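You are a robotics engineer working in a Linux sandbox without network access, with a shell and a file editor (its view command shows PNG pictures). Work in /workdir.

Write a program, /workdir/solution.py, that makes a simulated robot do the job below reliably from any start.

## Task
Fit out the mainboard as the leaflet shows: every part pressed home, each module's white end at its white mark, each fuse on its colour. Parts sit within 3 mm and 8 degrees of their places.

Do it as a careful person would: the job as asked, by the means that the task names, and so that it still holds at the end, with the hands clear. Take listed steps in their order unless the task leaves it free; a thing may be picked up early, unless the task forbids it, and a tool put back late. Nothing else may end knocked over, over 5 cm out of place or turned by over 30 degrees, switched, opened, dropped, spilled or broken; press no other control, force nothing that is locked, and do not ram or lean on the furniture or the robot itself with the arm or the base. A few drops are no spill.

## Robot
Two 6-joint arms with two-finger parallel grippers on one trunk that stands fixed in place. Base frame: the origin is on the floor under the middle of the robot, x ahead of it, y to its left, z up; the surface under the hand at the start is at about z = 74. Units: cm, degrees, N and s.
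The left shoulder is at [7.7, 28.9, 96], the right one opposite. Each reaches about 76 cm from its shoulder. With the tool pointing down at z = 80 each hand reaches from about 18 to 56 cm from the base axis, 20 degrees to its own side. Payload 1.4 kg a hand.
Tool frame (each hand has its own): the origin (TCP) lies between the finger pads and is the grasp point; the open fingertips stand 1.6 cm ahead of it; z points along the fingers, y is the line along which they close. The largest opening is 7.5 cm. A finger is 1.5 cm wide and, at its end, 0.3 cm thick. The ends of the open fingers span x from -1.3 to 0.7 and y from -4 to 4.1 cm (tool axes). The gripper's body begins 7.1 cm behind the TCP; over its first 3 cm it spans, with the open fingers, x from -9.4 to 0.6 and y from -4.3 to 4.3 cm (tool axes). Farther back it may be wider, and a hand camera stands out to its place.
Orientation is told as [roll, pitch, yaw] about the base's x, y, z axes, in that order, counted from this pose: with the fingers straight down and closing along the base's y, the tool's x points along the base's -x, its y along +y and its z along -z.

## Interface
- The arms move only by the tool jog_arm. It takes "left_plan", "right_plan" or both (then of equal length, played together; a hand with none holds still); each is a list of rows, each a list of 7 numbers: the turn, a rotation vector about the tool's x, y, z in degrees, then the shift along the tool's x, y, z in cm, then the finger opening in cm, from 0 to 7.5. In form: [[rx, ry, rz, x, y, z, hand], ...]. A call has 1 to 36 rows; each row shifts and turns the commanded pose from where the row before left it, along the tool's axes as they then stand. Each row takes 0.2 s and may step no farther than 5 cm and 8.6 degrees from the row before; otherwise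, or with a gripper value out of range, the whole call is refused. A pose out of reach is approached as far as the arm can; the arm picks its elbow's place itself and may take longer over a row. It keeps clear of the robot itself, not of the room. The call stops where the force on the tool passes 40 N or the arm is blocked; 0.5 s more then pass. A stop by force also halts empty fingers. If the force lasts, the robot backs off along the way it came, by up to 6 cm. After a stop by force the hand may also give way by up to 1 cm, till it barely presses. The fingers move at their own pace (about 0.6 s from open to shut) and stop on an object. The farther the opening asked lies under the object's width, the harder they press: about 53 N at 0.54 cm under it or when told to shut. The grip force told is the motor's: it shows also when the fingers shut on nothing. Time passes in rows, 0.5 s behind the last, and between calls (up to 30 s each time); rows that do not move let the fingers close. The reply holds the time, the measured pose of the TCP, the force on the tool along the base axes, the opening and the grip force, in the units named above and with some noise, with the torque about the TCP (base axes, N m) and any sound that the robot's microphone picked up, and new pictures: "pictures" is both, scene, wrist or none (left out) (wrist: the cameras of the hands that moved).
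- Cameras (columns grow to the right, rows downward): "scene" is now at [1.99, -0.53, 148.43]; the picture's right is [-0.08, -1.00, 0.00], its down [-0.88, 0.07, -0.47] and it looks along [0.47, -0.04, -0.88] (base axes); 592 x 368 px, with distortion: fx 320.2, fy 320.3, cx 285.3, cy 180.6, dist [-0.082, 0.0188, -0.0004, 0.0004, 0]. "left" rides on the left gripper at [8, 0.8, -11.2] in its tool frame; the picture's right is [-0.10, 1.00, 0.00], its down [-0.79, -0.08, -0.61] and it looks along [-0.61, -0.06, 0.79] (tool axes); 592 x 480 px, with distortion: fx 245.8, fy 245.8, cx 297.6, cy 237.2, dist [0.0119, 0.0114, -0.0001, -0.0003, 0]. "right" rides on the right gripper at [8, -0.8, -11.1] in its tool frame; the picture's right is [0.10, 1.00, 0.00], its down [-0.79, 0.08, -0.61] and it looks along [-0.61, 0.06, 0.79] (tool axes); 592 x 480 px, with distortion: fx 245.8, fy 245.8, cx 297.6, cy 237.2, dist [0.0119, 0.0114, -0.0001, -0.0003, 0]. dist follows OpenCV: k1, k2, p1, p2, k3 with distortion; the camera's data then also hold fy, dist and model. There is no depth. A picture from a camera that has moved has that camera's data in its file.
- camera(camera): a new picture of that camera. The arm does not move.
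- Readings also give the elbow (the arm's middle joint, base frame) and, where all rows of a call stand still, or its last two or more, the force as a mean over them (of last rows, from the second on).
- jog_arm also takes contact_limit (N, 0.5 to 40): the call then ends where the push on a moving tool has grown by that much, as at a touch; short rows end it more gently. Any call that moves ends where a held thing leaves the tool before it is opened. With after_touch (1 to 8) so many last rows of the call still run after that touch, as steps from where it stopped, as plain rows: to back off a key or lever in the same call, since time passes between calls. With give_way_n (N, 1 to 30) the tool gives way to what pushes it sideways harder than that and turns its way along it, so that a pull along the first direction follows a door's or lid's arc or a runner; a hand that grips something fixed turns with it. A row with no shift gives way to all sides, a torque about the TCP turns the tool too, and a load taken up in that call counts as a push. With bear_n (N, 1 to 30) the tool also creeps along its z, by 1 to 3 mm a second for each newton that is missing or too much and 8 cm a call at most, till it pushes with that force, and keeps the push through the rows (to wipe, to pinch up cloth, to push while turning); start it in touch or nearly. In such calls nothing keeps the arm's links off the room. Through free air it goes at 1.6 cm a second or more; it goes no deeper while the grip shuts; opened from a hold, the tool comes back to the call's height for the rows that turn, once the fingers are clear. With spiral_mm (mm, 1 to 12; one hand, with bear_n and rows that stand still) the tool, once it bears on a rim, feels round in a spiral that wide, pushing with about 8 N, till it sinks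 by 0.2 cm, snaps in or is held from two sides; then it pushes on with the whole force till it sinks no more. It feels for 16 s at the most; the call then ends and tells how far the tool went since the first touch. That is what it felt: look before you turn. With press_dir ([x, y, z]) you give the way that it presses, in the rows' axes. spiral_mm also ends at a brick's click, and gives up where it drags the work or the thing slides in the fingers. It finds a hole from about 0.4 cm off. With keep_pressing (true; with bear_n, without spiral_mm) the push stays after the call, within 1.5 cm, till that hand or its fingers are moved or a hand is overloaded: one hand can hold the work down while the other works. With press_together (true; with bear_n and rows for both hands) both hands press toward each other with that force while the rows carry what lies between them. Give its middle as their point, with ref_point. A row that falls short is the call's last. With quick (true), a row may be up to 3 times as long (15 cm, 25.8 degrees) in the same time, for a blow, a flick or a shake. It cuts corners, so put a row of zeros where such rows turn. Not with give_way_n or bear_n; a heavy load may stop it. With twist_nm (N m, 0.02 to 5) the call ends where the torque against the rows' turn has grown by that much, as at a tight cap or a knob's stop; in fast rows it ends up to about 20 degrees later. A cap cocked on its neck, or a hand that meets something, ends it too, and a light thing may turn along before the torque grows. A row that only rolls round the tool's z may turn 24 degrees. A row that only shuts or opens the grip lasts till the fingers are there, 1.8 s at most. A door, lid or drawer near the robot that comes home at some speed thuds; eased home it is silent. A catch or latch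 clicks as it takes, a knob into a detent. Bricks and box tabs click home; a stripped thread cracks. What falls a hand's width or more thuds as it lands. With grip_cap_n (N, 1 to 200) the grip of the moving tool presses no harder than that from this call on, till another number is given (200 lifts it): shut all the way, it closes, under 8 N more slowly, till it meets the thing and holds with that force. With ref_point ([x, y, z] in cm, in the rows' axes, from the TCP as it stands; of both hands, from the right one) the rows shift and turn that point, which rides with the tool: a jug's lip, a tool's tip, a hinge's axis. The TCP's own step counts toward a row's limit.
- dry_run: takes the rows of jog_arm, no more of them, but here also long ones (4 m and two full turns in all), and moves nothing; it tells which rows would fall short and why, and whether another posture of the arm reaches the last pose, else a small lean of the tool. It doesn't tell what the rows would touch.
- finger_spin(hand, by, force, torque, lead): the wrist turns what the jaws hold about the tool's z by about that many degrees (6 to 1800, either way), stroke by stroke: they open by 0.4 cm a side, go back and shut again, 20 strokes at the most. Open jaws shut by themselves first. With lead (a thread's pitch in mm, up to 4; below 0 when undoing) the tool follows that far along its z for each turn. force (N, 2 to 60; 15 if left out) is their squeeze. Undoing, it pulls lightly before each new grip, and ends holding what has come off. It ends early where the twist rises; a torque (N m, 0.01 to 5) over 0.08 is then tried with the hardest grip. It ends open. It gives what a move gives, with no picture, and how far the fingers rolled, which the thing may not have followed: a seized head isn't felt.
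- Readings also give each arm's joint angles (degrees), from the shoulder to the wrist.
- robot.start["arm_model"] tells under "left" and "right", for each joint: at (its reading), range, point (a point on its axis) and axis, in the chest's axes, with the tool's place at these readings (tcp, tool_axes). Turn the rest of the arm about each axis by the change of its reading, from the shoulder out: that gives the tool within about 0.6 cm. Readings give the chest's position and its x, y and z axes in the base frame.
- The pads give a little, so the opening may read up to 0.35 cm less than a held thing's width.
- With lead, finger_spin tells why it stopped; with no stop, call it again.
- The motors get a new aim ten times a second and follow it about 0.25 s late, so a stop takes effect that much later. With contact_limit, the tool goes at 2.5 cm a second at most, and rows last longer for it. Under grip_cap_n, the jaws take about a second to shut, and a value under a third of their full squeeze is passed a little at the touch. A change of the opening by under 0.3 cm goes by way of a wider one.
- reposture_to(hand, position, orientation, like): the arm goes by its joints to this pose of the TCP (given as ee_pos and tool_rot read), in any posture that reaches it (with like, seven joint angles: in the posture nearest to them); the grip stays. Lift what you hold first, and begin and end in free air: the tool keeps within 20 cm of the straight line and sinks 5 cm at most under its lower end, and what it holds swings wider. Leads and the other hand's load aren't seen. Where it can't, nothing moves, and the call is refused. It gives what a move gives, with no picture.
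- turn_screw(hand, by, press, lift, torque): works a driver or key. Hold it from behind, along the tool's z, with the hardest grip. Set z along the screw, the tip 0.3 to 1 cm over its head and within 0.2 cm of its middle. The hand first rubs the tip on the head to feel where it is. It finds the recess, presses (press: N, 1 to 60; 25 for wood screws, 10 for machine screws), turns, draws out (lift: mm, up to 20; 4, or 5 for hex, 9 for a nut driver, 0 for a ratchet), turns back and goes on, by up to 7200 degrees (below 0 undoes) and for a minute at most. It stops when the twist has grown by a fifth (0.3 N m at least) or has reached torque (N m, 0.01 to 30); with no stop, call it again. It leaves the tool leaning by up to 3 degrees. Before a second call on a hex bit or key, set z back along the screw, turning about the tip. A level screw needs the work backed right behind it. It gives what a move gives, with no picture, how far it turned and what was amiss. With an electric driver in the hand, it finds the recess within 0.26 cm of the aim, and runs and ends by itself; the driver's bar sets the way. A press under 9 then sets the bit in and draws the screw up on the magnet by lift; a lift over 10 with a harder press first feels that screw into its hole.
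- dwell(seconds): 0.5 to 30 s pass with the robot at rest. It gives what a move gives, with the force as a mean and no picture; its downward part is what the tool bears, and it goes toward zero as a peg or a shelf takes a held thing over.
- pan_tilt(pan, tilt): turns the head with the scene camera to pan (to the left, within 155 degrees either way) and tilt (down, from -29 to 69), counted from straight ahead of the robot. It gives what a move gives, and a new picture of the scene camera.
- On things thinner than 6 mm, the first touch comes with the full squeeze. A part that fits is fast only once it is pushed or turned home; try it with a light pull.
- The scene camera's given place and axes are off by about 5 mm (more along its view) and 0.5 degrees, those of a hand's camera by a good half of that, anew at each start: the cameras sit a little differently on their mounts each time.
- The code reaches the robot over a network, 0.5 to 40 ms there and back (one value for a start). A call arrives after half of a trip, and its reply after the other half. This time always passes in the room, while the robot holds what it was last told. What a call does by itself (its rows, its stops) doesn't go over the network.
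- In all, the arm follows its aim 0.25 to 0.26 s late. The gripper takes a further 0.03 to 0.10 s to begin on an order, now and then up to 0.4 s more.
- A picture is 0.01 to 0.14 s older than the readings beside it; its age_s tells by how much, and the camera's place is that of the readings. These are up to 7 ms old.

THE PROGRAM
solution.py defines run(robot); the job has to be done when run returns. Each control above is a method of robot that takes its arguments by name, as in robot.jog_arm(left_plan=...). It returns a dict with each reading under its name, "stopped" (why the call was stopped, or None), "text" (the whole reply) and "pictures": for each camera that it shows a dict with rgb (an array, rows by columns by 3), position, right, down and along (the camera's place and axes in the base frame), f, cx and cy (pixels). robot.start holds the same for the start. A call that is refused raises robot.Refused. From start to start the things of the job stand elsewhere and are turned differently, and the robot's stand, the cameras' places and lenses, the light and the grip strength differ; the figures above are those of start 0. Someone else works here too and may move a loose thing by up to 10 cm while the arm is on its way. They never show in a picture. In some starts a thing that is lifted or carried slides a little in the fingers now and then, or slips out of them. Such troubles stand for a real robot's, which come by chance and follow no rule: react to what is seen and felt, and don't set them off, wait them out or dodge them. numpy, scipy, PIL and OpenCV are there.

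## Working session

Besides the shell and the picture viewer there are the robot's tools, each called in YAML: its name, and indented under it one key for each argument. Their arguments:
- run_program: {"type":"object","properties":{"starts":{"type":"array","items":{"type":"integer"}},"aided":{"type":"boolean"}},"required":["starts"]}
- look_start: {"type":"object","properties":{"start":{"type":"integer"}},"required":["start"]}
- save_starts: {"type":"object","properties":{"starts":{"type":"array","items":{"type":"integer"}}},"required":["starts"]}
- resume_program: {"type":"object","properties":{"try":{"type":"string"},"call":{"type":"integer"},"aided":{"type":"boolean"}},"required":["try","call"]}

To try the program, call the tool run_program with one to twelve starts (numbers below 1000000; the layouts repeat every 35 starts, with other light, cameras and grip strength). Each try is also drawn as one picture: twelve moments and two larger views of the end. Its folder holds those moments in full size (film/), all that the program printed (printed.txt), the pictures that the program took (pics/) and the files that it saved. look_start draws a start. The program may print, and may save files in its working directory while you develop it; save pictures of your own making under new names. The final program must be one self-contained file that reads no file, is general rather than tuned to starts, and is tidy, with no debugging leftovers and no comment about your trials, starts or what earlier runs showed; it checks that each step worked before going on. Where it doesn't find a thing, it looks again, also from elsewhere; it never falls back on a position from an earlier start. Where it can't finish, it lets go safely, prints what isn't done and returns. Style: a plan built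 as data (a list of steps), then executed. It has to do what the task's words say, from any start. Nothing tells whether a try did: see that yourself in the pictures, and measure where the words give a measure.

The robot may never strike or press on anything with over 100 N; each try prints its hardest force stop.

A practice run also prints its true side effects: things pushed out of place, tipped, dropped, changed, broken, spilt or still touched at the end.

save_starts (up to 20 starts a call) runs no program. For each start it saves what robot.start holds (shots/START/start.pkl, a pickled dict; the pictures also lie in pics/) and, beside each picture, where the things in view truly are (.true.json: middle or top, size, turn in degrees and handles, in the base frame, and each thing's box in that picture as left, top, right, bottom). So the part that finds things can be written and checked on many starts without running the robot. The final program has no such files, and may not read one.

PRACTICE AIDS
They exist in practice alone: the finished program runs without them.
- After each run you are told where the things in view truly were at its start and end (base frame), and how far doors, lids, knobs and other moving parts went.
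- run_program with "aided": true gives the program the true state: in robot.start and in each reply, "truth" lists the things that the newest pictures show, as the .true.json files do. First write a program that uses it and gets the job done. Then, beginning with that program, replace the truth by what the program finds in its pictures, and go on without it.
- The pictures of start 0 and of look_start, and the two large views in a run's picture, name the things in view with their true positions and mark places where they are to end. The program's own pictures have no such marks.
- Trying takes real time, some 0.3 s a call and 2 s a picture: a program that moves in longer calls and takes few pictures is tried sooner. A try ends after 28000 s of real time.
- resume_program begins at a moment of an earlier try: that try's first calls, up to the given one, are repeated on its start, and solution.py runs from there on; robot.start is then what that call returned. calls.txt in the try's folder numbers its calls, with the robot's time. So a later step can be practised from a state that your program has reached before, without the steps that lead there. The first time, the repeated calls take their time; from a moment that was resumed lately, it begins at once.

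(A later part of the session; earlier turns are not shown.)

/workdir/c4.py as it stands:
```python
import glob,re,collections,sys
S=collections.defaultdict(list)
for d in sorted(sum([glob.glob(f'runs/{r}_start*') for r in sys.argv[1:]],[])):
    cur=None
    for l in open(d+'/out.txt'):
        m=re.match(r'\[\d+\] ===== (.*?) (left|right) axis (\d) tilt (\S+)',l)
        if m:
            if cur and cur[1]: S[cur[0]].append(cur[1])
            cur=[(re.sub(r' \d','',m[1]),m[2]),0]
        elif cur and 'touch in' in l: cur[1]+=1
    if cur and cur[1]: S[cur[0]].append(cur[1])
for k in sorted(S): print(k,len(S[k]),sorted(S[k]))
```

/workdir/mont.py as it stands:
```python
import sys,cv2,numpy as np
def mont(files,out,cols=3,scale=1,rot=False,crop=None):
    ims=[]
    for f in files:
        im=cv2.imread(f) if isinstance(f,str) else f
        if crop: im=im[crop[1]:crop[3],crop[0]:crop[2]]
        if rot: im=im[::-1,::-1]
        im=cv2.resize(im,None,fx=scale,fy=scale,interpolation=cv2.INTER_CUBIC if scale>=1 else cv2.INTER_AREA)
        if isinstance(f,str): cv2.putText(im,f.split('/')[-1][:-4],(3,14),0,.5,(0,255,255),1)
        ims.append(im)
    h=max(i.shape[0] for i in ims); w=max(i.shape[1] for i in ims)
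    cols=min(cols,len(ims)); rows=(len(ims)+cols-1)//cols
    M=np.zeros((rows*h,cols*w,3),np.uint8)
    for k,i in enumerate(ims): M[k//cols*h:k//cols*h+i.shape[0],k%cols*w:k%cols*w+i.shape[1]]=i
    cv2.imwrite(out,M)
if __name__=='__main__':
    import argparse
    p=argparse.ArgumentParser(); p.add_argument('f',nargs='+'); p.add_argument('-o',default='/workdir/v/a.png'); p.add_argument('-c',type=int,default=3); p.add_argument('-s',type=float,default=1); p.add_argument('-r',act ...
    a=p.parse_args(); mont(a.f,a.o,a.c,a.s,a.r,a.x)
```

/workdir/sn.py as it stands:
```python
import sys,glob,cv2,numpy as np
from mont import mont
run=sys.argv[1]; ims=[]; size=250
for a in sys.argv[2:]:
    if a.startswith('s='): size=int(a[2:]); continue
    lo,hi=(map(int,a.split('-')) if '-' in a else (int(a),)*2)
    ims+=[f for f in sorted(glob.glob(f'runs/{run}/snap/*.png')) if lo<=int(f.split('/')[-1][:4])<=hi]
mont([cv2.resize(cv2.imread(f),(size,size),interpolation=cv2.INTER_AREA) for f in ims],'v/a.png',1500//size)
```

```bash
cd /workdir && python3 c4.py 031 034 036; for s in 90; do awk -F'[][]' '$2>=440 && $2<=560' runs/036_start$s/out.txt | grep -E '=====|!!!!!|gauge|touch|PUSHED|held' | cut -c1-150 | sed 's/ None$//' | paste -sd' ' | sed 's/\[\([0-9]*\)\]   touch/ | touch/g; s/ \(\[[0-9]*\] \(  h\|[P=!]\)\)/\n\1/g' | cut -c1-230 | head -50; done
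```

```text
('blue fuse', 'left') 4 [2, 2, 2, 5]
('blue fuse', 'right') 7 [3, 4, 5, 7, 7, 9, 18]
('driver module', 'left') 27 [2, 2, 2, 2, 2, 2, 2, 2, 2, 2, 2, 2, 2, 2, 3, 3, 3, 3, 3, 3, 3, 3, 3, 3, 3, 4, 4]
('driver module', 'right') 13 [2, 2, 2, 3, 3, 3, 3, 3, 3, 4, 4, 5, 6]
('processor module', 'left') 8 [2, 2, 2, 2, 2, 2, 3, 3]
('red fuse', 'left') 5 [2, 2, 2, 3, 6]
('red fuse', 'right') 8 [2, 2, 2, 4, 6, 7, 8, 8]
('relay', 'left') 2 [3, 4]
('relay', 'right') 14 [2, 2, 2, 2, 2, 2, 2, 2, 2, 2, 2, 2, 4, 8]
('screen module', 'left') 8 [2, 2, 3, 3, 3, 3, 3, 3]
('terminal plug', 'left') 24 [2, 2, 2, 2, 2, 2, 2, 2, 2, 2, 2, 2, 2, 2, 2, 3, 3, 16, 16, 16, 16, 16, 16, 16]
('terminal plug', 'right') 30 [2, 2, 2, 2, 2, 2, 2, 2, 2, 2, 2, 2, 2, 2, 3, 3, 3, 3, 4, 4, 5, 8, 11, 15, 16, 16, 16, 16, 16, 16]
('yellow fuse', 'left') 5 [2, 2, 23, 27, 30]
('yellow fuse', 'right') 12 [2, 2, 2, 2, 2, 3, 3, 4, 7, 8, 16, 17]
[440]   held [0.24 0.19] 0.24 0 [ 0.   -0.    0.    0.    0.   -0.01] gap 1.79 [440] gauge off [-0.03 -0.07  0.    0.33 -0.69 -0.04] F 18.10  | touch in 0.96 astray 0.04 error [0.   0.06 0.01]
[440] PUSHED blue fuse try 0 sink 0.55 z 0.00
[449] ===== yellow fuse left axis 0 tilt 2.79 [25.48  8.81 74.24] 0.76 (0.8, 0, 0) cost 11.46 stop [29.31 25.08]
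[459]   held [0.48 0.57] 0.57 1 [ 0.04 -0.05  0.11  0.07  0.06 -0.19] gap 1.80
[461]   held [0.62 0.58] 0.62 0 [0. 0. 0. 0. 0. 0.] gap 1.80
[465] ===== yellow fuse left axis 0 tilt 38.79 [30.29 25.21 74.24] 1.00 (0.8, 0, 0) cost 8.96 stop
[475]   held [0.39 0.81] 0.81 1 [ 0.16 -0.09  0.13  0.2   0.43 -0.27] gap 1.78
[477]   held [0.35 0.31] 0.35 0 [-0.  0. -0.  0.  0. -0.] gap 1.78 [477] gauge off [ 0.37  0.1   3.23  0.21 -0.24  0.84] F 1.50
[479]   held [0.27 0.3 ] 0.30 1 [-0.18  0.   -0.11 -0.01 -0.04  0.03] gap 1.78 [479] gauge off [-0.01  0.04  0.76  0.01 -0.19 -0.36] F 2.10  | touch in 0.01 astray 0.00 error [-0.01 -0.24 -0.04]
[481]   held [0.35 0.29] 0.35 0 [0. 0. 0. 0. 0. 0.] gap 1.78 [481] gauge off [ 0.02  0.04  0.74 -0.39 -0.07 -0.23] F 2.40  | touch in 0.01 astray 0.00 error [-0.01 -0.26 -0.05]
[483]   held [0.3 0.3] 0.30 1 [ 0.11  0.    0.07 -0.02  0.02  0.04] gap 1.78 [483] gauge off [-0.09  0.07  0.71 -0.74  0.08 -0.17] F 3.30  | touch in 0.02 astray 0.00 error [-0.01 -0.27 -0.04]
[485]   held [0.29 0.32] 0.32 1 [-0.05  0.   -0.03  0.01 -0.01 -0.  ] gap 1.78 [485] gauge off [-0.04  0.06  0.75 -0.43 -0.1  -0.53] F 3.10  | touch in 0.00 astray 0.00 error [-0.01 -0.29 -0.05]
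[487]   held [0.37 0.3 ] 0.37 0 [ 0.  0.  0.  0.  0. -0.] gap 1.78 [487] gauge off [-0.03  0.08  0.74 -0.53 -0.41 -0.51] F 4.00  | touch in 0.01 astray 0.00 error [-0.01 -0.29 -0.05]
[489]   held [0.34 0.3 ] 0.34 0 [ 0.  0.  0.  0.  0. -0.] gap 1.78 [489] gauge off [-0.09  0.1   0.79 -0.55 -0.19 -0.55] F 2.00  | touch in 0.00 astray 0.00 error [-0.01 -0.32 -0.06]
[491]   held [0.34 0.28] 0.34 0 [ 0.  0.  0.  0.  0. -0.] gap 1.78 [491] gauge off [ 0.05  0.13  0.79 -0.54 -0.44 -0.52] F 2.20  | touch in 0.00 astray 0.00 error [-0.01 -0.35 -0.06]
[493]   held [0.18 0.15] 0.21 5 [-0.25  0.   -0.17 -0.04  0.    0.06] gap 1.78 [493] gauge off [-0.25  0.53  0.68  0.38  0.41  0.01] F 1.90  | touch in 0.04 astray 0.00 error [-0.01 -0.35 -0.06]
[495]   held [0.38 0.32] 0.38 0 [ 0.  0.  0. -0.  0.  0.] gap 1.78 [495] gauge off [-0.07  0.47  0.59 -0.02  0.42  0.06] F 3.10  | touch in 0.95 astray 0.00 error [-0.01 -0.41 -0.06]
[497]   held [0.39 0.33] 0.39 0 [-0.  0. -0. -0. -0.  0.] gap 1.78 [497] gauge off [-0.13  0.48  0.52  0.14  0.69  0.13] F 19.00  | touch in 0.91 astray 0.03 error [-0.01 -0.47 -0.06]
[497] PUSHED yellow fuse try 8 sink 0.07 z 0.52
[499]   held [0.22 0.32] 0.32 1 [ 0.1   0.    0.07  0.02 -0.25 -0.01] gap 1.78 [499] gauge off [ 0.13  0.49  0.58 -0.57  0.1   0.07] F 2.50  | touch in 0.99 astray 0.00 error [-0.01 -0.47 -0.06]
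[501]   held [0.32 0.31] 0.32 0 [-0.  0. -0.  0. -0. -0.] gap 1.78 [501] gauge off [ 0.01  0.51  0.47 -0.54  0.59  0.49] F 19.10  | touch in 0.96 astray 0.01 error [-0.01 -0.5  -0.06]
[501] PUSHED yellow fuse try 9 sink 0.11 z 0.47
[503]   held [0.2  0.31] 0.31 1 [-0.08  0.01 -0.05 -0.   -0.02  0.02] gap 1.78 [503] gauge off [ 0.06  0.58  0.73  0.12 -0.18  0.08] F 2.70  | touch in 0.08 astray 0.00 error [-0.01 -0.44 -0.06]
[505]   held [0.19 0.34] 0.34 1 [-0.1   0.01 -0.06  0.03 -0.03 -0.03] gap 1.78 [505] gauge off [-0.04  0.48  0.67  0.36 -0.18 -0.17] F 2.30  | touch in 0.62 astray 0.00 error [-0.01 -0.44 -0.06]
[507]   held [0.33 0.34] 0.34 1 [ 0.05  0.    0.03 -0.03  0.01  0.04] gap 1.78 [507] gauge off [-0.09  0.47  0.55 -0.09  0.05 -0.2 ] F 19.10  | touch in 0.82 astray 0.03 error [-0.01 -0.47 -0.07]
[507] PUSHED yellow fuse try 11 sink 0.11 z 0.55
[509]   held [0.41 0.33] 0.41 0 [ 0.  0.  0. -0.  0.  0.] gap 1.78 [509] gauge off [-0.02  0.45  0.59 -0.03  0.04  0.12] F 3.20  | touch in 0.98 astray 0.00 error [-0.01 -0.47 -0.07]
[511]   held [0.4  0.35] 0.40 0 [-0.  0. -0.  0. -0.  0.] gap 1.78 [511] gauge off [-0.07  0.47  0.55  0.03  0.2   0.16] F 18.00  | touch in 0.93 astray 0.01 error [-0.01 -0.47 -0.07]
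[511] PUSHED yellow fuse try 12 sink 0.04 z 0.55
[513]   held [0.41 0.34] 0.41 0 [ 0.  0.  0. -0.  0.  0.] gap 1.78 [513] gauge off [-0.03  0.45  0.59  0.03  0.06  0.08] F 2.80  | touch in 0.99 astray 0.00 error [-0.01 -0.47 -0.07]
[515]   held [0.42 0.35] 0.42 0 [-0.  0. -0.  0. -0.  0.] gap 1.78 [515] gauge off [-0.08  0.47  0.56 -0.03  0.14 -0.02] F 18.40  | touch in 0.92 astray 0.01 error [-0.01 -0.47 -0.07]
[515] PUSHED yellow fuse try 13 sink 0.03 z 0.56
[517]   held [0.39 0.33] 0.39 0 [ 0.  0.  0. -0.  0.  0.] gap 1.78 [517] gauge off [-0.03  0.46  0.61 -0.11  0.    0.03] F 1.60  | touch in 0.98 astray 0.00 error [-0.01 -0.47 -0.07]
[519]   held [0.42 0.35] 0.42 0 [ 0.  0.  0. -0.  0.  0.] gap 1.78 [519] gauge off [-0.1   0.47  0.55 -0.09  0.21  0.01] F 19.60  | touch in 0.93 astray 0.01 error [-0.01 -0.47 -0.07]
[519] PUSHED yellow fuse try 14 sink 0.06 z 0.55
[521]   held [0.42 0.35] 0.42 0 [-0.  0. -0.  0. -0. -0.] gap 1.78 [521] gauge off [-0.01  0.48  0.61  0.14 -0.09 -0.23] F 2.40  | touch in 0.98 astray 0.00 error [-0.01 -0.47 -0.08]
[523]   held [0.42 0.35] 0.42 0 [-0.  0. -0.  0. -0.  0.] gap 1.78 [523] gauge off [-0.09  0.47  0.55  0.02  0.16 -0.17] F 18.20  | touch in 0.93 astray 0.01 error [-0.01 -0.47 -0.08]
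[523] PUSHED yellow fuse try 15 sink 0.06 z 0.55
[523] !!!!! yellow fuse the yellow fuse does not enter its socket
[540] ===== yellow fuse right axis 0 tilt 2.79 [ 36.44 -11.67  74.24] 0.87 (0.8, 0, 0) cost 11.50 stop [ 32.08 -19.65]
[550]   held [0.56 0.79] 0.79 1 [-0.12  0.04  0.03 -0.06  1.71  0.17] gap 1.77
[552]   held [0.78 0.7 ] 0.78 0 [ 0.   -0.    0.    0.    0.   -0.01] gap 1.77
[556] ===== yellow fuse right axis 0 tilt 38.79 [ 31.65 -18.71  74.24] 1.00 (0.8, 0, 0) cost 8.99 stop
```

```bash
cd /workdir && awk -F'[][]' '$2>=633 && $2<=900' runs/036_start92/out.txt | grep -E '=====|!!!!!|seated\?|hover|set down|landing|left behind' | cut -c1-170 | head -60; python3 sn.py 036_start92 650-735 s=250
```

```text
[633] !!!!! yellow fuse the yellow fuse does not enter its socket
[636] set down 6.30 [ 0.3  -0.51  0.5  -1.3  -1.14  0.16]
[650] ===== yellow fuse right axis 0 tilt 38.79 [ 39.79 -12.35  74.26] 0.91 (0.5, 0, 0) cost 13.28 stop None
[653] hover 0.81 0.81 [-0.05  0.26  0.16  0.05  0.27 -1.92] [(0.8, [49.0, -89.0, -95.0])]
[653] ===== yellow fuse right axis 0 tilt -8.79 [ 39.77 -12.07  74.27] 0.91 (0.8, 0, 0) cost 14.46 stop [ 37.87 -16.98]
[655] hover 0.82 0.82 [-0.1  -0.05 -0.12  0.33  0.71  0.64] [(0.82, [49.0, -88.0, -94.0])]
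[657]   landing [0.02 0.02] -0.33 [-0.  0.  0.]
[659]   landing [0.02 0.02] -0.54 [-0.  0.  0.]
[663]   left behind? 0.54 0.24
[666] set down 5.50 [-0.15 -0.1  -0.51  0.19  0.19 -0.33]
[669] ===== yellow fuse right axis 0 tilt 38.79 [ 37.1  -16.35  74.24] 1.00 (0.8, 0, 0) cost 11.88 stop None
[671] hover 0.83 0.83 [-0.08  0.35  0.18  0.24  0.23 -0.57] [(0.83, [36.0, -101.0, -107.0])]
[673]   landing [0.02 0.02] 0.20 [ 0. -0.  0.]
[675]   landing [0.02 0.02] 0.07 [ 0. -0.  0.]
[678] !!!!! yellow fuse the yellow fuse is not in the hand
[689] ===== yellow fuse right axis 0 tilt 38.79 [ 37.03 -16.36  74.27] 0.88 (0.8, 0, 0) cost 14.38 stop None
[691] hover 0.84 0.84 [ 0.01  0.37  0.18  0.29  0.21 -1.67] [(0.84, [37.0, -101.0, -107.0])]
[693]   landing [0.02 0.02] 0.16 [ 0. -0.  0.]
[695]   landing [0.02 0.02] 0.09 [ 0. -0.  0.]
[695]   landing [0.02 0.02] 0.09 [ 0. -0.  0.]
[696]   landing [0.02 0.02] 0.09 [ 0. -0.  0.]
[698]   landing [0.02 0.02] 0.12 [ 0. -0.  0.]
[698]   landing [0.02 0.02] 0.12 [ 0. -0.  0.]
[699]   landing [0.02 0.02] 0.12 [ 0. -0.  0.]
[701]   landing [0.02 0.02] 0.05 [ 0. -0.  0.]
[701]   landing [0.02 0.02] 0.05 [ 0. -0.  0.]
[702]   landing [0.02 0.02] 0.05 [ 0. -0.  0.]
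[704]   landing [0.02 0.02] 0.05 [ 0. -0.  0.]
[707] !!!!! yellow fuse the yellow fuse is not in the hand
[718] ===== yellow fuse right axis 0 tilt 38.79 [ 37.05 -16.22  74.24] 0.85 (0.8, 0, 0) cost 16.88 stop None
[720] hover 0.84 0.84 [0.   0.26 0.2  0.33 0.05 0.21] [(0.84, [36.0, -100.0, -108.0])]
[722]   landing [0.02 0.02] 0.19 [ 0. -0.  0.]
[724]   landing [0.02 0.02] 0.07 [ 0. -0.  0.]
[727] !!!!! yellow fuse the yellow fuse is not in the hand
[738] ===== yellow fuse right axis 0 tilt -8.79 [ 37.04 -16.23  74.27] 0.81 (0.8, 0, 0) cost 17.02 stop [ 40.69 -11.58]
[740] hover 0.77 0.77 [-0.02  0.19 -0.12  0.49  0.46  0.69] [(0.79, [37.0, -100.0, -107.0])]
[742]   landing [0.02 0.02] -0.12 [-0.  0.  0.]
[744]   landing [0.02 0.02] -0.45 [-0.  0.  0.]
[748]   left behind? 0.68 0.20
[751] set down 6.00 [ 0.01  0.04 -0.28 -0.01  0.31 -0.13]
[754] ===== yellow fuse left axis 0 tilt 38.79 [ 39.76 -11.71  74.24] 1.00 (0.8, 0, 0) cost 14.43 stop None
[758] hover 0.76 0.76 [ 0.28 -0.21  0.09  0.19  0.06  1.57] [(0.77, [71.0, -59.0, -63.0]), (0.74, [73.0, -56.0, -60.0])]
[760]   landing [0.02 0.02] 0.30 [ 0.  0. -0.]
[762]   landing [0.02 0.02] 0.43 [ 0.  0. -0.]
[766]   left behind? 0.78 0.15
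[781] seated? yellow fuse [0.61 0.59 0.62] [-0.04  0.05  0.06 -4.1   3.49 -2.72] [1. 1.] None
[790] seated? yellow fuse [0.55 0.52 0.49] [-0.03  0.07  0.1  -5.54  0.02 -0.87] [1. 1.] None
[799] seated? yellow fuse [0.55 0.52 0.56] [-0.06 -0.08 -0.09 -7.36  2.37 -1.12] [1. 1.] None
[799] !!!!! sits wrongly [-0.06 -0.08 -0.09 -7.36  2.37 -1.12]
[799] ===== yellow fuse left axis 0 tilt -7.43 [33.72 -3.4  76.21] 0.56 (0.8, 0, 0) cost 3.78 stop None
[801] hover 0.42 0.42 [-0.05 -0.45  0.04  0.01  0.11 -0.3 ] [(0.33, [87.0, -0.0, -0.0]), (0.31, [64.0, 71.0, 75.0]), (0.28, [63.0, -73.0, -77.0]), (0.28, [1.0, 123.0, 130
[801] !!!!! yellow fuse the yellow fuse is no longer where it was
[811] ===== yellow fuse right axis 1 tilt -3.15 [33.85 -3.4  76.62] 0.66 (0.8, 0, 0) cost 1.58 stop None
[814] hover 0.78 0.78 [-0.28  0.06 -0.01 -0.05  0.02  0.66] [(0.44, [16.0, -86.0, 17.0]), (0.43, [-117.0, -13.0, -123.0]), (0.42, [117.0, -13.0, 124.0])]
[823]   left behind? 0.28 0.60
[859] !!!!! yellow fuse the yellow fuse does not enter its socket
[862] set down 4.40 [-0.16  0.09 -0.44 -0.12  0.26  0.06]
[877] ===== yellow fuse right axis 0 tilt -2.79 [ 34.15 -11.02  74.26] 0.80 (0.8, 0, 0) cost 16.66 stop [ 40.69 -11.58]
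[879] hover 0.82 0.82 [ 0.04  0.19 -0.16 -0.44  0.56 -1.9 ] [(0.82, [77.0, -45.0, -50.0])]
[881]   landing [0.02 0.02] -0.32 [-0. -0.  0.]
```

View /workdir/v/a.png

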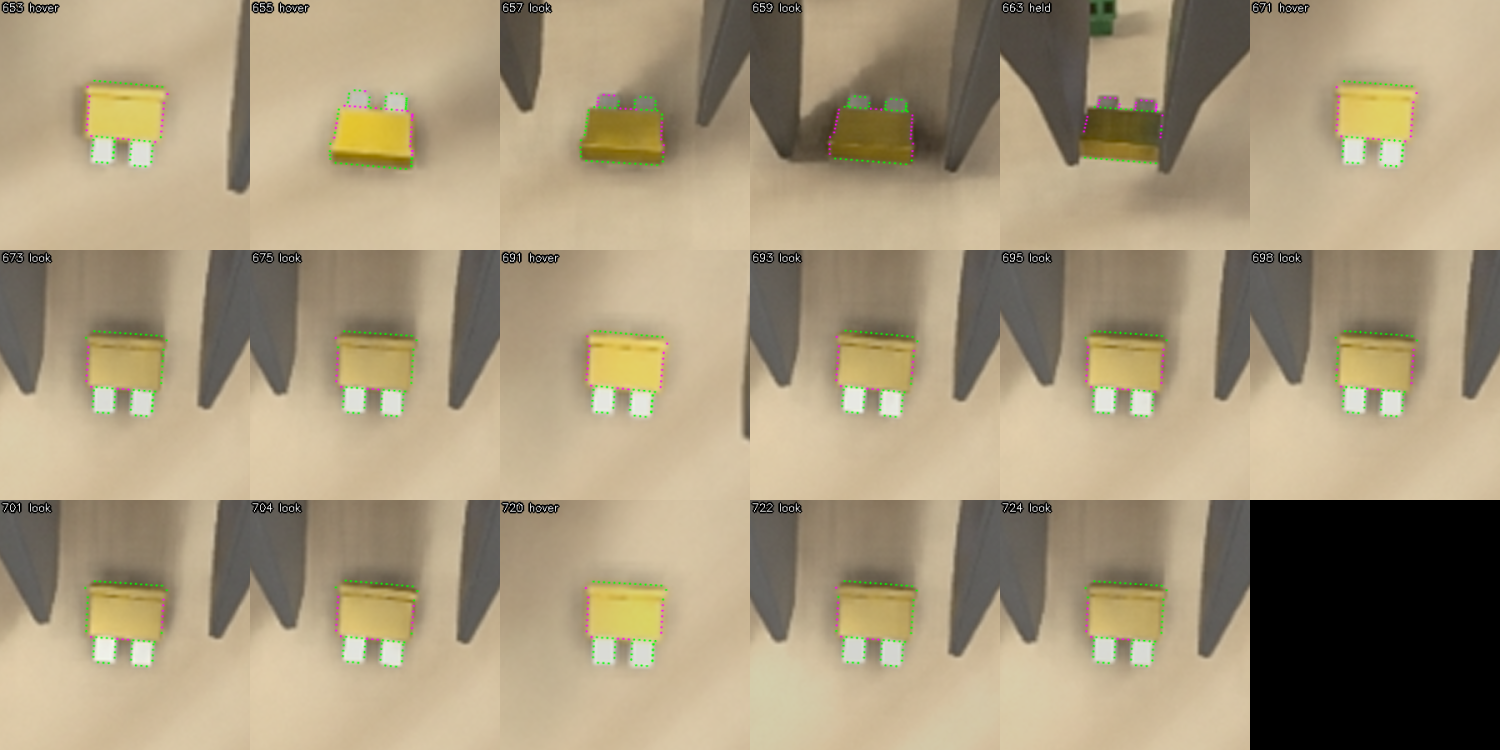

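```bash
cd /workdir && awk -F'[][]' '$2>=669 && $2<=728' runs/036_start92/out.txt | grep -E ' look |fingers' | cut -c1-190; grep -E '^\[[0-9]+\] (fingers|calibrated)' runs/036_start92/out.txt | cut -c1-200; sed -n '672,679p;721,728p' runs/036_start92/log.txt | cut -c1-200; echo; for s in 71 72 85 87 90 95 100; do grep -E ' look .*F [3-9]|fingers (l|r)|=====.*fuse' runs/036_start$s/out.txt | grep -A1 -E 'fuse.*tilt 38|fingers' | grep -v '^--' | sed -E 's/ look .*tips over/ tips over/; s/ off .*//; s/cost.*//' | cut -c1-90 | paste -sd' ' | cut -c1-700; done
```

```text
[673] look [0.92 0.92] [-0.01  0.07  0.2   0.34 -0.35  0.26] tips over foot 1.29 F 3.80 off [ 0.09 -0.16  1.24 -0.58 -0.35 -0.28]
[675] look [0.93 0.93] [-0.05  0.14 -0.14  0.41 -0.3   0.48] tips over foot 1.31 F 17.40 off [ 0.13 -0.14  1.25 -0.62 -0.12 -0.6 ]
[693] look [0.88 0.88] [-0.05  0.03  0.16  0.63 -0.42 -0.33] tips over foot 1.19 F 0.60 off [ 0.04 -0.01  1.16  0.27 -0.22  0.87]
[695] look [0.85 0.85] [-0.02  0.03 -0.08  0.61 -0.29  0.35] tips over foot 1.20 F 15.40 off [ 0.23  0.22  1.16  0.32 -0.91 -0.46]
[698] look [0.92 0.92] [ 0.    0.03  0.03  0.61 -0.22  0.07] tips over foot 1.15 F 13.30 off [ 0.19  0.2   1.1   0.27 -0.45 -0.23]
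[701] look [0.92 0.92] [ 0.05 -0.06 -0.08  0.77 -0.11  0.65] tips over foot 1.08 F 12.10 off [ 0.02  0.31  1.03  0.82  0.38 -0.69]
[704] look [0.9 0.9] [-0.   -0.01  0.    0.49 -0.31 -0.2 ] tips over foot 1.20 F 14.80 off [0.03 0.21 1.14 0.14 0.34 0.24]
[722] look [0.94 0.94] [-0.03  0.06  0.19  0.16 -0.51 -0.2 ] tips over foot 1.20 F 3.30 off [ 0.07 -0.14  1.17 -0.15 -0.32 -0.03]
[724] look [0.93 0.93] [-0.05  0.12 -0.12  0.36 -0.19  0.6 ] tips over foot 1.29 F 18.60 off [ 0.1  -0.12  1.24 -0.6   0.09 -0.6 ]
[0] fingers left 0.93 [ 0.25  0.23 -0.07]
[1] fingers right 0.93 [0.01 0.15 0.07]
[17] fingers left 0.86 [ 0.   -0.    0.01]
[32] fingers right 0.89 [ 0.    0.   -0.02]
[32] calibrated [37.94  5.61 73.83] [ 0.    0.   -1.02] [ 1.21 -0.15  0.19 -1.26  2.38 -3.76  0.65] [-1.56  0.84 -0.28  2.07 -1.15  3.97  0.67]
672 r 6 [-0.4  -0.43 -0.13 -3.47 -0.13  3.3 ] g3.50 {} -> [36.64, -13.61, 77.64] [0.0, 40.4, 134.2] F [-0.4, -2.9, 3.8] g 3.49 0.0 None t 1331.1 2.2s []
673 camera {'camera': 'right'} t None 1.2s
674 r 8 [-0.69 -3.25 -0.58 -2.13  0.44  1.65] g3.50 {} -> [36.63, -13.48, 77.51] [0.2, 40.2, 134.5] F [-4.2, -4.9, 17.4] g 3.43 0.1 None t 1333.5 2.1s []
675 camera {'camera': 'right'} t None 1.2s
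676 r 2 [ 0.99  2.59  0.44  1.05 -0.49 -0.68] g3.50 {} -> [36.79, -13.55, 77.8] [0.4, 41.3, 134.8] F [-3.4, -2.0, 11.6] g 3.45 0.0 None t 1334.7 1.1s []
677 r 1 [0. 0. 0. 0. 0. 0.] g0.00 {} -> [37.57, -12.63, 77.66] [-4.5, 41.3, 131.1] F [-1.3, 0.4, 9.6] g 0.0 45.2 None t 1335.6 0.9s []
678 r 1 [0. 0. 0. 0. 0. 0.] g3.50 {} -> [36.57, -13.68, 77.95] [1.1, 42.0, 135.3] F [-5.4, -3.0, 15.4] g 3.42 0.0 None t 1336.5 1.0s []
679 r 7 [-0.65  2.13 -0.72  3.84  0.29 -4.26] g3.50 {} -> [36.49, -13.76, 81.33] [1.4, 42.1, 135.7] F [0.2, 0.1, -1.5] g 3.51 0.2 None t 1338.5 1.8s []
721 r 6 [ 0.26  0.17 -0.93 -3.22 -0.06  3.5 ] g3.50 {} -> [36.62, -13.61, 77.56] [-0.4, 40.0, 134.0] F [0.0, -1.1, 3.3] g 3.5 0.0 None t 1434.7 2.8s []
722 camera {'camera': 'right'} t None 1.3s
723 r 8 [-1.05 -2.95 -0.56 -2.09  0.44  1.61] g3.50 {} -> [36.62, -13.46, 77.48] [0.4, 40.1, 134.5] F [-3.2, -3.6, 18.6] g 3.46 0.1 None t 1437.0 3.4s []
724 camera {'camera': 'right'} t None 1.4s
725 r 2 [ 0.97  2.61  0.45  1.06 -0.49 -0.68] g3.50 {} -> [36.68, -13.53, 77.7] [0.5, 40.7, 134.7] F [-2.6, -3.0, 12.3] g 3.48 0.1 None t 1438.2 1.6s []
726 r 1 [0. 0. 0. 0. 0. 0.] g0.00 {} -> [37.0, -13.18, 76.85] [-1.9, 40.7, 133.3] F [-0.4, -2.4, 5.7] g 0.0 45.5 None t 1439.2 1.3s []
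727 r 1 [0. 0. 0. 0. 0. 0.] g3.50 {} -> [36.2, -14.25, 77.27] [4.2, 41.7, 137.5] F [-2.6, -1.5, 10.2] g 3.47 0.0 None t 1440.1 1.0s []
728 r 7 [-2.18  1.92 -2.5   3.53  1.1  -3.63] g3.50 {} -> [36.11, -14.29, 80.7] [4.3, 41.6, 137.8] F [0.2, 1.2, -1.3] g 3.52 0.1 None t 1442.0 2.8s []

[0] fingers left 0.90 [-0.65 -0.09  0.62] [1] fingers right 0.85 [-0.4   0.01  0.34] [17] fingers left 0.90 [0.   0.   0.01] [32] fingers right 0.89 [0.01 0.01 0.02] [310] ===== red fuse right axis 0 tilt -19.23 [38.22 12.24 75.95] 0.63 (0.8, 0, 0) 
[0] fingers left 0.86 [ 0.05 -0.11  0.05] [1] fingers right 0.93 [-0.11  0.01  0.25] [18] fingers left 0.86 [-0.    0.01  0.01] [33] fingers right 0.87 [ 0.    0.   -0.01] [313] ===== red fuse left axis 0 tilt 15.21 [26.96  5.82 74.25] 0.93 (0.8, 0, 0)  [330] ===== red fuse left axis 0 tilt 38.79 [35.13 12.4  74.24] 1.00 (0.8, 0, 0)  [337] tips over foot -0.03 F 6.40 [373] ===== blue fuse left axis 0 tilt 38.79 [27.9   2.74 74.24] 1.00 (0.8, 0, 0)  [380] tips over foot -0.03 F 5.40
[0] fingers left 0.88 [ 0.06  0.08 -0.19] [1] fingers right 0.87 [ 0.64 -0.15 -0.81] [17] fingers left 0.90 [0.   0.01 0.03] [32] fingers right 0.87 [ 0.  0. -0.] [301] ===== red fuse left axis 0 tilt 21.21 [22.44  0.24 74.23] 0.91 (0.8, 90, 0.2) 
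[0] fingers left 0.83 [-0.25 -0.27  0.3 ] [1] fingers right 0.85 [ 0.47  0.08 -0.48] [17] fingers left 0.89 [-0.  0. -0.] [32] fingers right 0.88 [ 0.    0.   -0.01] [380] ===== red fuse left axis 0 tilt -3.21 [34.84  8.66 74.24] 0.86 (0.8, 0, 0)  [409] ===== red fuse left axis 0 tilt 38.79 [31.35 26.09 74.23] 0.96 (0.8, 0, 0)  [415] tips over foot 0.33 F 8.60 [429] ===== red fuse left axis 0 tilt 38.79 [28.48 27.24 74.24] 0.96 (0.8, 0, 0)  [435] tips over foot 0.19 F 6.40
[0] fingers left 0.88 [ 0.18 -0.05 -0.31] [1] fingers right 0.89 [ 0.2  -0.12 -0.01] [17] fingers left 0.86 [-0.01  0.    0.  ] [32] fingers right 0.89 [ 0.    0.01 -0.  ] [362] ===== red fuse left axis 0 tilt 2.79 [33.24 19.93 74.69] 0.83 (0.8, 0, 0)  [379] ===== red fuse left axis 0 tilt 38.79 [30.34 25.21 74.24] 1.00 (0.8, 0, 0)  [385] tips over foot 0.32 F 6.70 [420] ===== blue fuse left axis 0 tilt 38.79 [30.17 25.17 74.24] 1.00 (0.8, 0, 0)  [449] ===== yellow fuse left axis 0 tilt 2.79 [25.48  8.81 74.24] 0.76 (0.8, 0, 0)  [465] ===== yellow fuse left axis 0 tilt 38.79 [30.29 25.21 74.24] 1.00 (0.8, 0, 0)  [471] tips over foot -0.10 F 5.40 [556] ===== yellow fuse right axis 0 tilt 38.7
[0] fingers left 0.93 [ 0.33  0.15 -0.42] [1] fingers right 0.94 [-0.24 -0.09 -0.1 ] [17] fingers left 0.92 [ 0. -0. -0.] [33] fingers right 0.84 [ 0.    0.01 -0.01] [368] ===== red fuse right axis 0 tilt -8.79 [ 53.01 -19.56  74.26] 0.89 (0.8, 0, 0) 
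[0] fingers left 0.93 [ 0.25  0.03 -0.38] [1] fingers right 0.93 [ 0.07 -0.07 -0.51] [17] fingers left 0.90 [ 0.   -0.   -0.01] [32] fingers right 0.86 [ 0.    0.01 -0.03] [322] ===== red fuse right axis 0 tilt 2.79 [ 38.24 -17.93  74.28] 0.91 (0.8, 0, 0) 
```

```bash
cd /workdir && python3 - <<'E'
import glob,cv2
from mont import mont
L=[('71',96,102),('90',93,99),('85',509,515),('71',310,312),('95',368,370),('87',49,51),('87',229,231),('87',241,243),('72',405,409),('72',420,422)]
ims=[]
for s,a,b in L:
    fs=[f for f in sorted(glob.glob(f'runs/036_start{s}/snap/*.png')) if a<=int(f.split('/')[-1][:4])<=b][-3:]
    for f in fs:
        im=cv2.resize(cv2.imread(f),(250,250),interpolation=cv2.INTER_AREA); cv2.putText(im,s,(215,240),0,.6,(0,0,255),2); ims.append(im)
mont(ims,'v/a.png',6)
E
for x in "71 94 112" "90 91 110" "85 507 526" "71 310 324" "95 368 381" "87 49 62" "87 229 256" "72 400 424"; do set -- $x; echo "-- $1"; awk -F'[][]' -v a=$2 -v b=$3 '$2>=a && $2<=b' runs/036_start$1/out.txt | grep -E '=====|!!!!!|hover|merits| look' | cut -c1-150; done
```

```text
-- 71
[98] ===== driver module 1 left axis 1 tilt -4.23 [34.8  17.74 75.2 ] 0.82 (0.8, 0, 0) cost 0.20 stop None
[100] hover 0.88 0.88 [-0.   -0.14 -0.04  0.39 -0.28  0.23] [(0.88, [-0.0, 1.0, 11.0]), (0.68, [-2.0, 0.0, -169.0])]
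[102]   merits [0.11 0.13]
[102] !!!!! driver module 1 the driver module is not between the fingers
-- 90
[95] ===== processor module left axis 1 tilt -5.17 [53.03 25.51 74.76] 0.93 (0.8, 0, 0) cost 1.36 stop None
[97] hover 0.91 0.91 [ 0.23  0.3  -0.15  0.61 -0.39 -0.76] [(0.91, [-0.0, 2.0, -87.0]), (0.53, [2.0, 0.0, 93.0])]
[99]   merits [0.06 0.08]
[99] !!!!! processor module the processor module is not between the fingers
[110] ===== processor module left axis 1 tilt 12.31 [57.72 21.32 74.72] 0.93 (0.8, 0, 0) cost 3.41 stop None
-- 85
[510] ===== terminal plug 2 right axis 1 tilt -29.28 [ 39.95 -13.21  75.  ] 0.81 (0.8, 0, 0) cost 2.13 stop None
[513] hover 0.86 0.86 [-0.27  0.09 -0.18  0.68 -0.43  0.  ] [(0.86, [0.0, 0.0, 29.0])]
[515]   merits [0.05 0.1 ]
[515] !!!!! terminal plug 2 the terminal plug is not between the fingers
[524] ===== terminal plug 2 left axis 1 tilt -12.21 [ 33.2  -10.29  74.99] 0.82 (0.8, 0, 0) cost 1.43 stop None
-- 71
[310] ===== red fuse right axis 0 tilt -19.23 [38.22 12.24 75.95] 0.63 (0.8, 0, 0) cost 2.67 stop None
[312] hover None None None [(0.27, [86.0, -11.0, -12.0])]
[312] !!!!! red fuse the red fuse is no longer where it was
[323] ===== red fuse left axis 0 tilt 9.21 [29.65  2.2  74.27] 0.92 (0.8, 0, 0) cost 6.54 stop [39.87 19.98]
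-- 95
[368] ===== red fuse right axis 0 tilt -8.79 [ 53.01 -19.56  74.26] 0.89 (0.8, 0, 0) cost 5.63 stop [ 40.37 -25.48]
[370] hover 0.47 0.47 [ 0.05 -0.08 -0.07 -0.56  0.24  0.15] [(0.41, [-175.0, 41.0, 1.0]), (0.37, [14.0, 179.0, -0.0])]
[370] !!!!! red fuse the red fuse is no longer where it was
[380] ===== red fuse right axis 0 tilt -32.79 [ 52.99 -19.67  74.27] 0.93 (0.8, 0, 0) cost 7.99 stop [ 40.37 -25.48]
-- 87
[49] ===== screen module left axis 0 tilt -5.91 [54.94 18.33 74.72] 0.86 (0.8, 0, 0) cost 0.94 stop None
[51] hover None None None []
[51] !!!!! screen module the screen module is no longer where it was
[61] ===== screen module left axis 1 tilt -30.35 [61.64 15.88 74.74] 0.86 (0.8, 0, 0) cost 2.45 stop None
-- 87
[231] hover 0.56 0.56 [-0.05 -0.19  0.01  0.21  0.34  5.81] [(0.56, [0.0, 0.0, 66.0]), (0.35, [0.0, 0.0, -112.0])]
[231] !!!!! driver module 4 the driver module is no longer where it was
[241] ===== driver module 4 right axis 1 tilt -41.09 [34.43 -7.64 75.2 ] 0.85 (0.8, 0, 0) cost 2.55 stop None
[243] hover 0.52 0.52 [-0.25 -0.18  0.01  0.28 -0.69  6.25] [(0.58, [-1.0, -1.0, 64.0]), (0.42, [2.0, -2.0, -117.0])]
[243] !!!!! driver module 4 the driver module is no longer where it was
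[253] ===== driver module 4 right axis 1 tilt -10.84 [34.43 -7.57 75.18] 0.81 (0.8, 0, 0) cost 3.20 stop None
[255] hover 0.64 0.64 [-0.    0.09 -0.11  0.61  0.92 -2.38] [(0.64, [1.0, 1.0, 57.0]), (0.41, [-1.0, 3.0, -121.0])]
-- 72
[400] ===== yellow fuse left axis 0 tilt -3.21 [30.38 19.38 74.83] 0.91 (0.8, 0, 0.55) cost 12.26 stop [28.08  3.65]
[402] hover 0.82 0.82 [ 0.13  0.43 -0.11  0.1  -0.05 -0.33] [(0.82, [86.0, -13.0, -14.0])]
[404] look [0.81 0.83] [-0.1  -0.14 -0.14  0.55  0.44 -0.1 ] tips over foot 1.38 F 2.40 off [ 0.06  0.18  0.84 -0.12 -0.08 -0.07]
[406] look [0.79 0.81] [-0.06 -0.09 -0.03  0.59  0.22  0.09] tips over foot -0.21 F 4.40 off [-0.02  0.2  -0.77 -0.1   0.39  0.01]
[409] !!!!! yellow fuse the yellow fuse is not square in the fingers
[420] ===== yellow fuse left axis 0 tilt -8.79 [30.21 19.53 74.66] 0.70 (0.8, 0, 0.2) cost 12.59 stop [35.87 12.98]
[422] hover None None None []
[422] !!!!! yellow fuse the yellow fuse is no longer where it was
```

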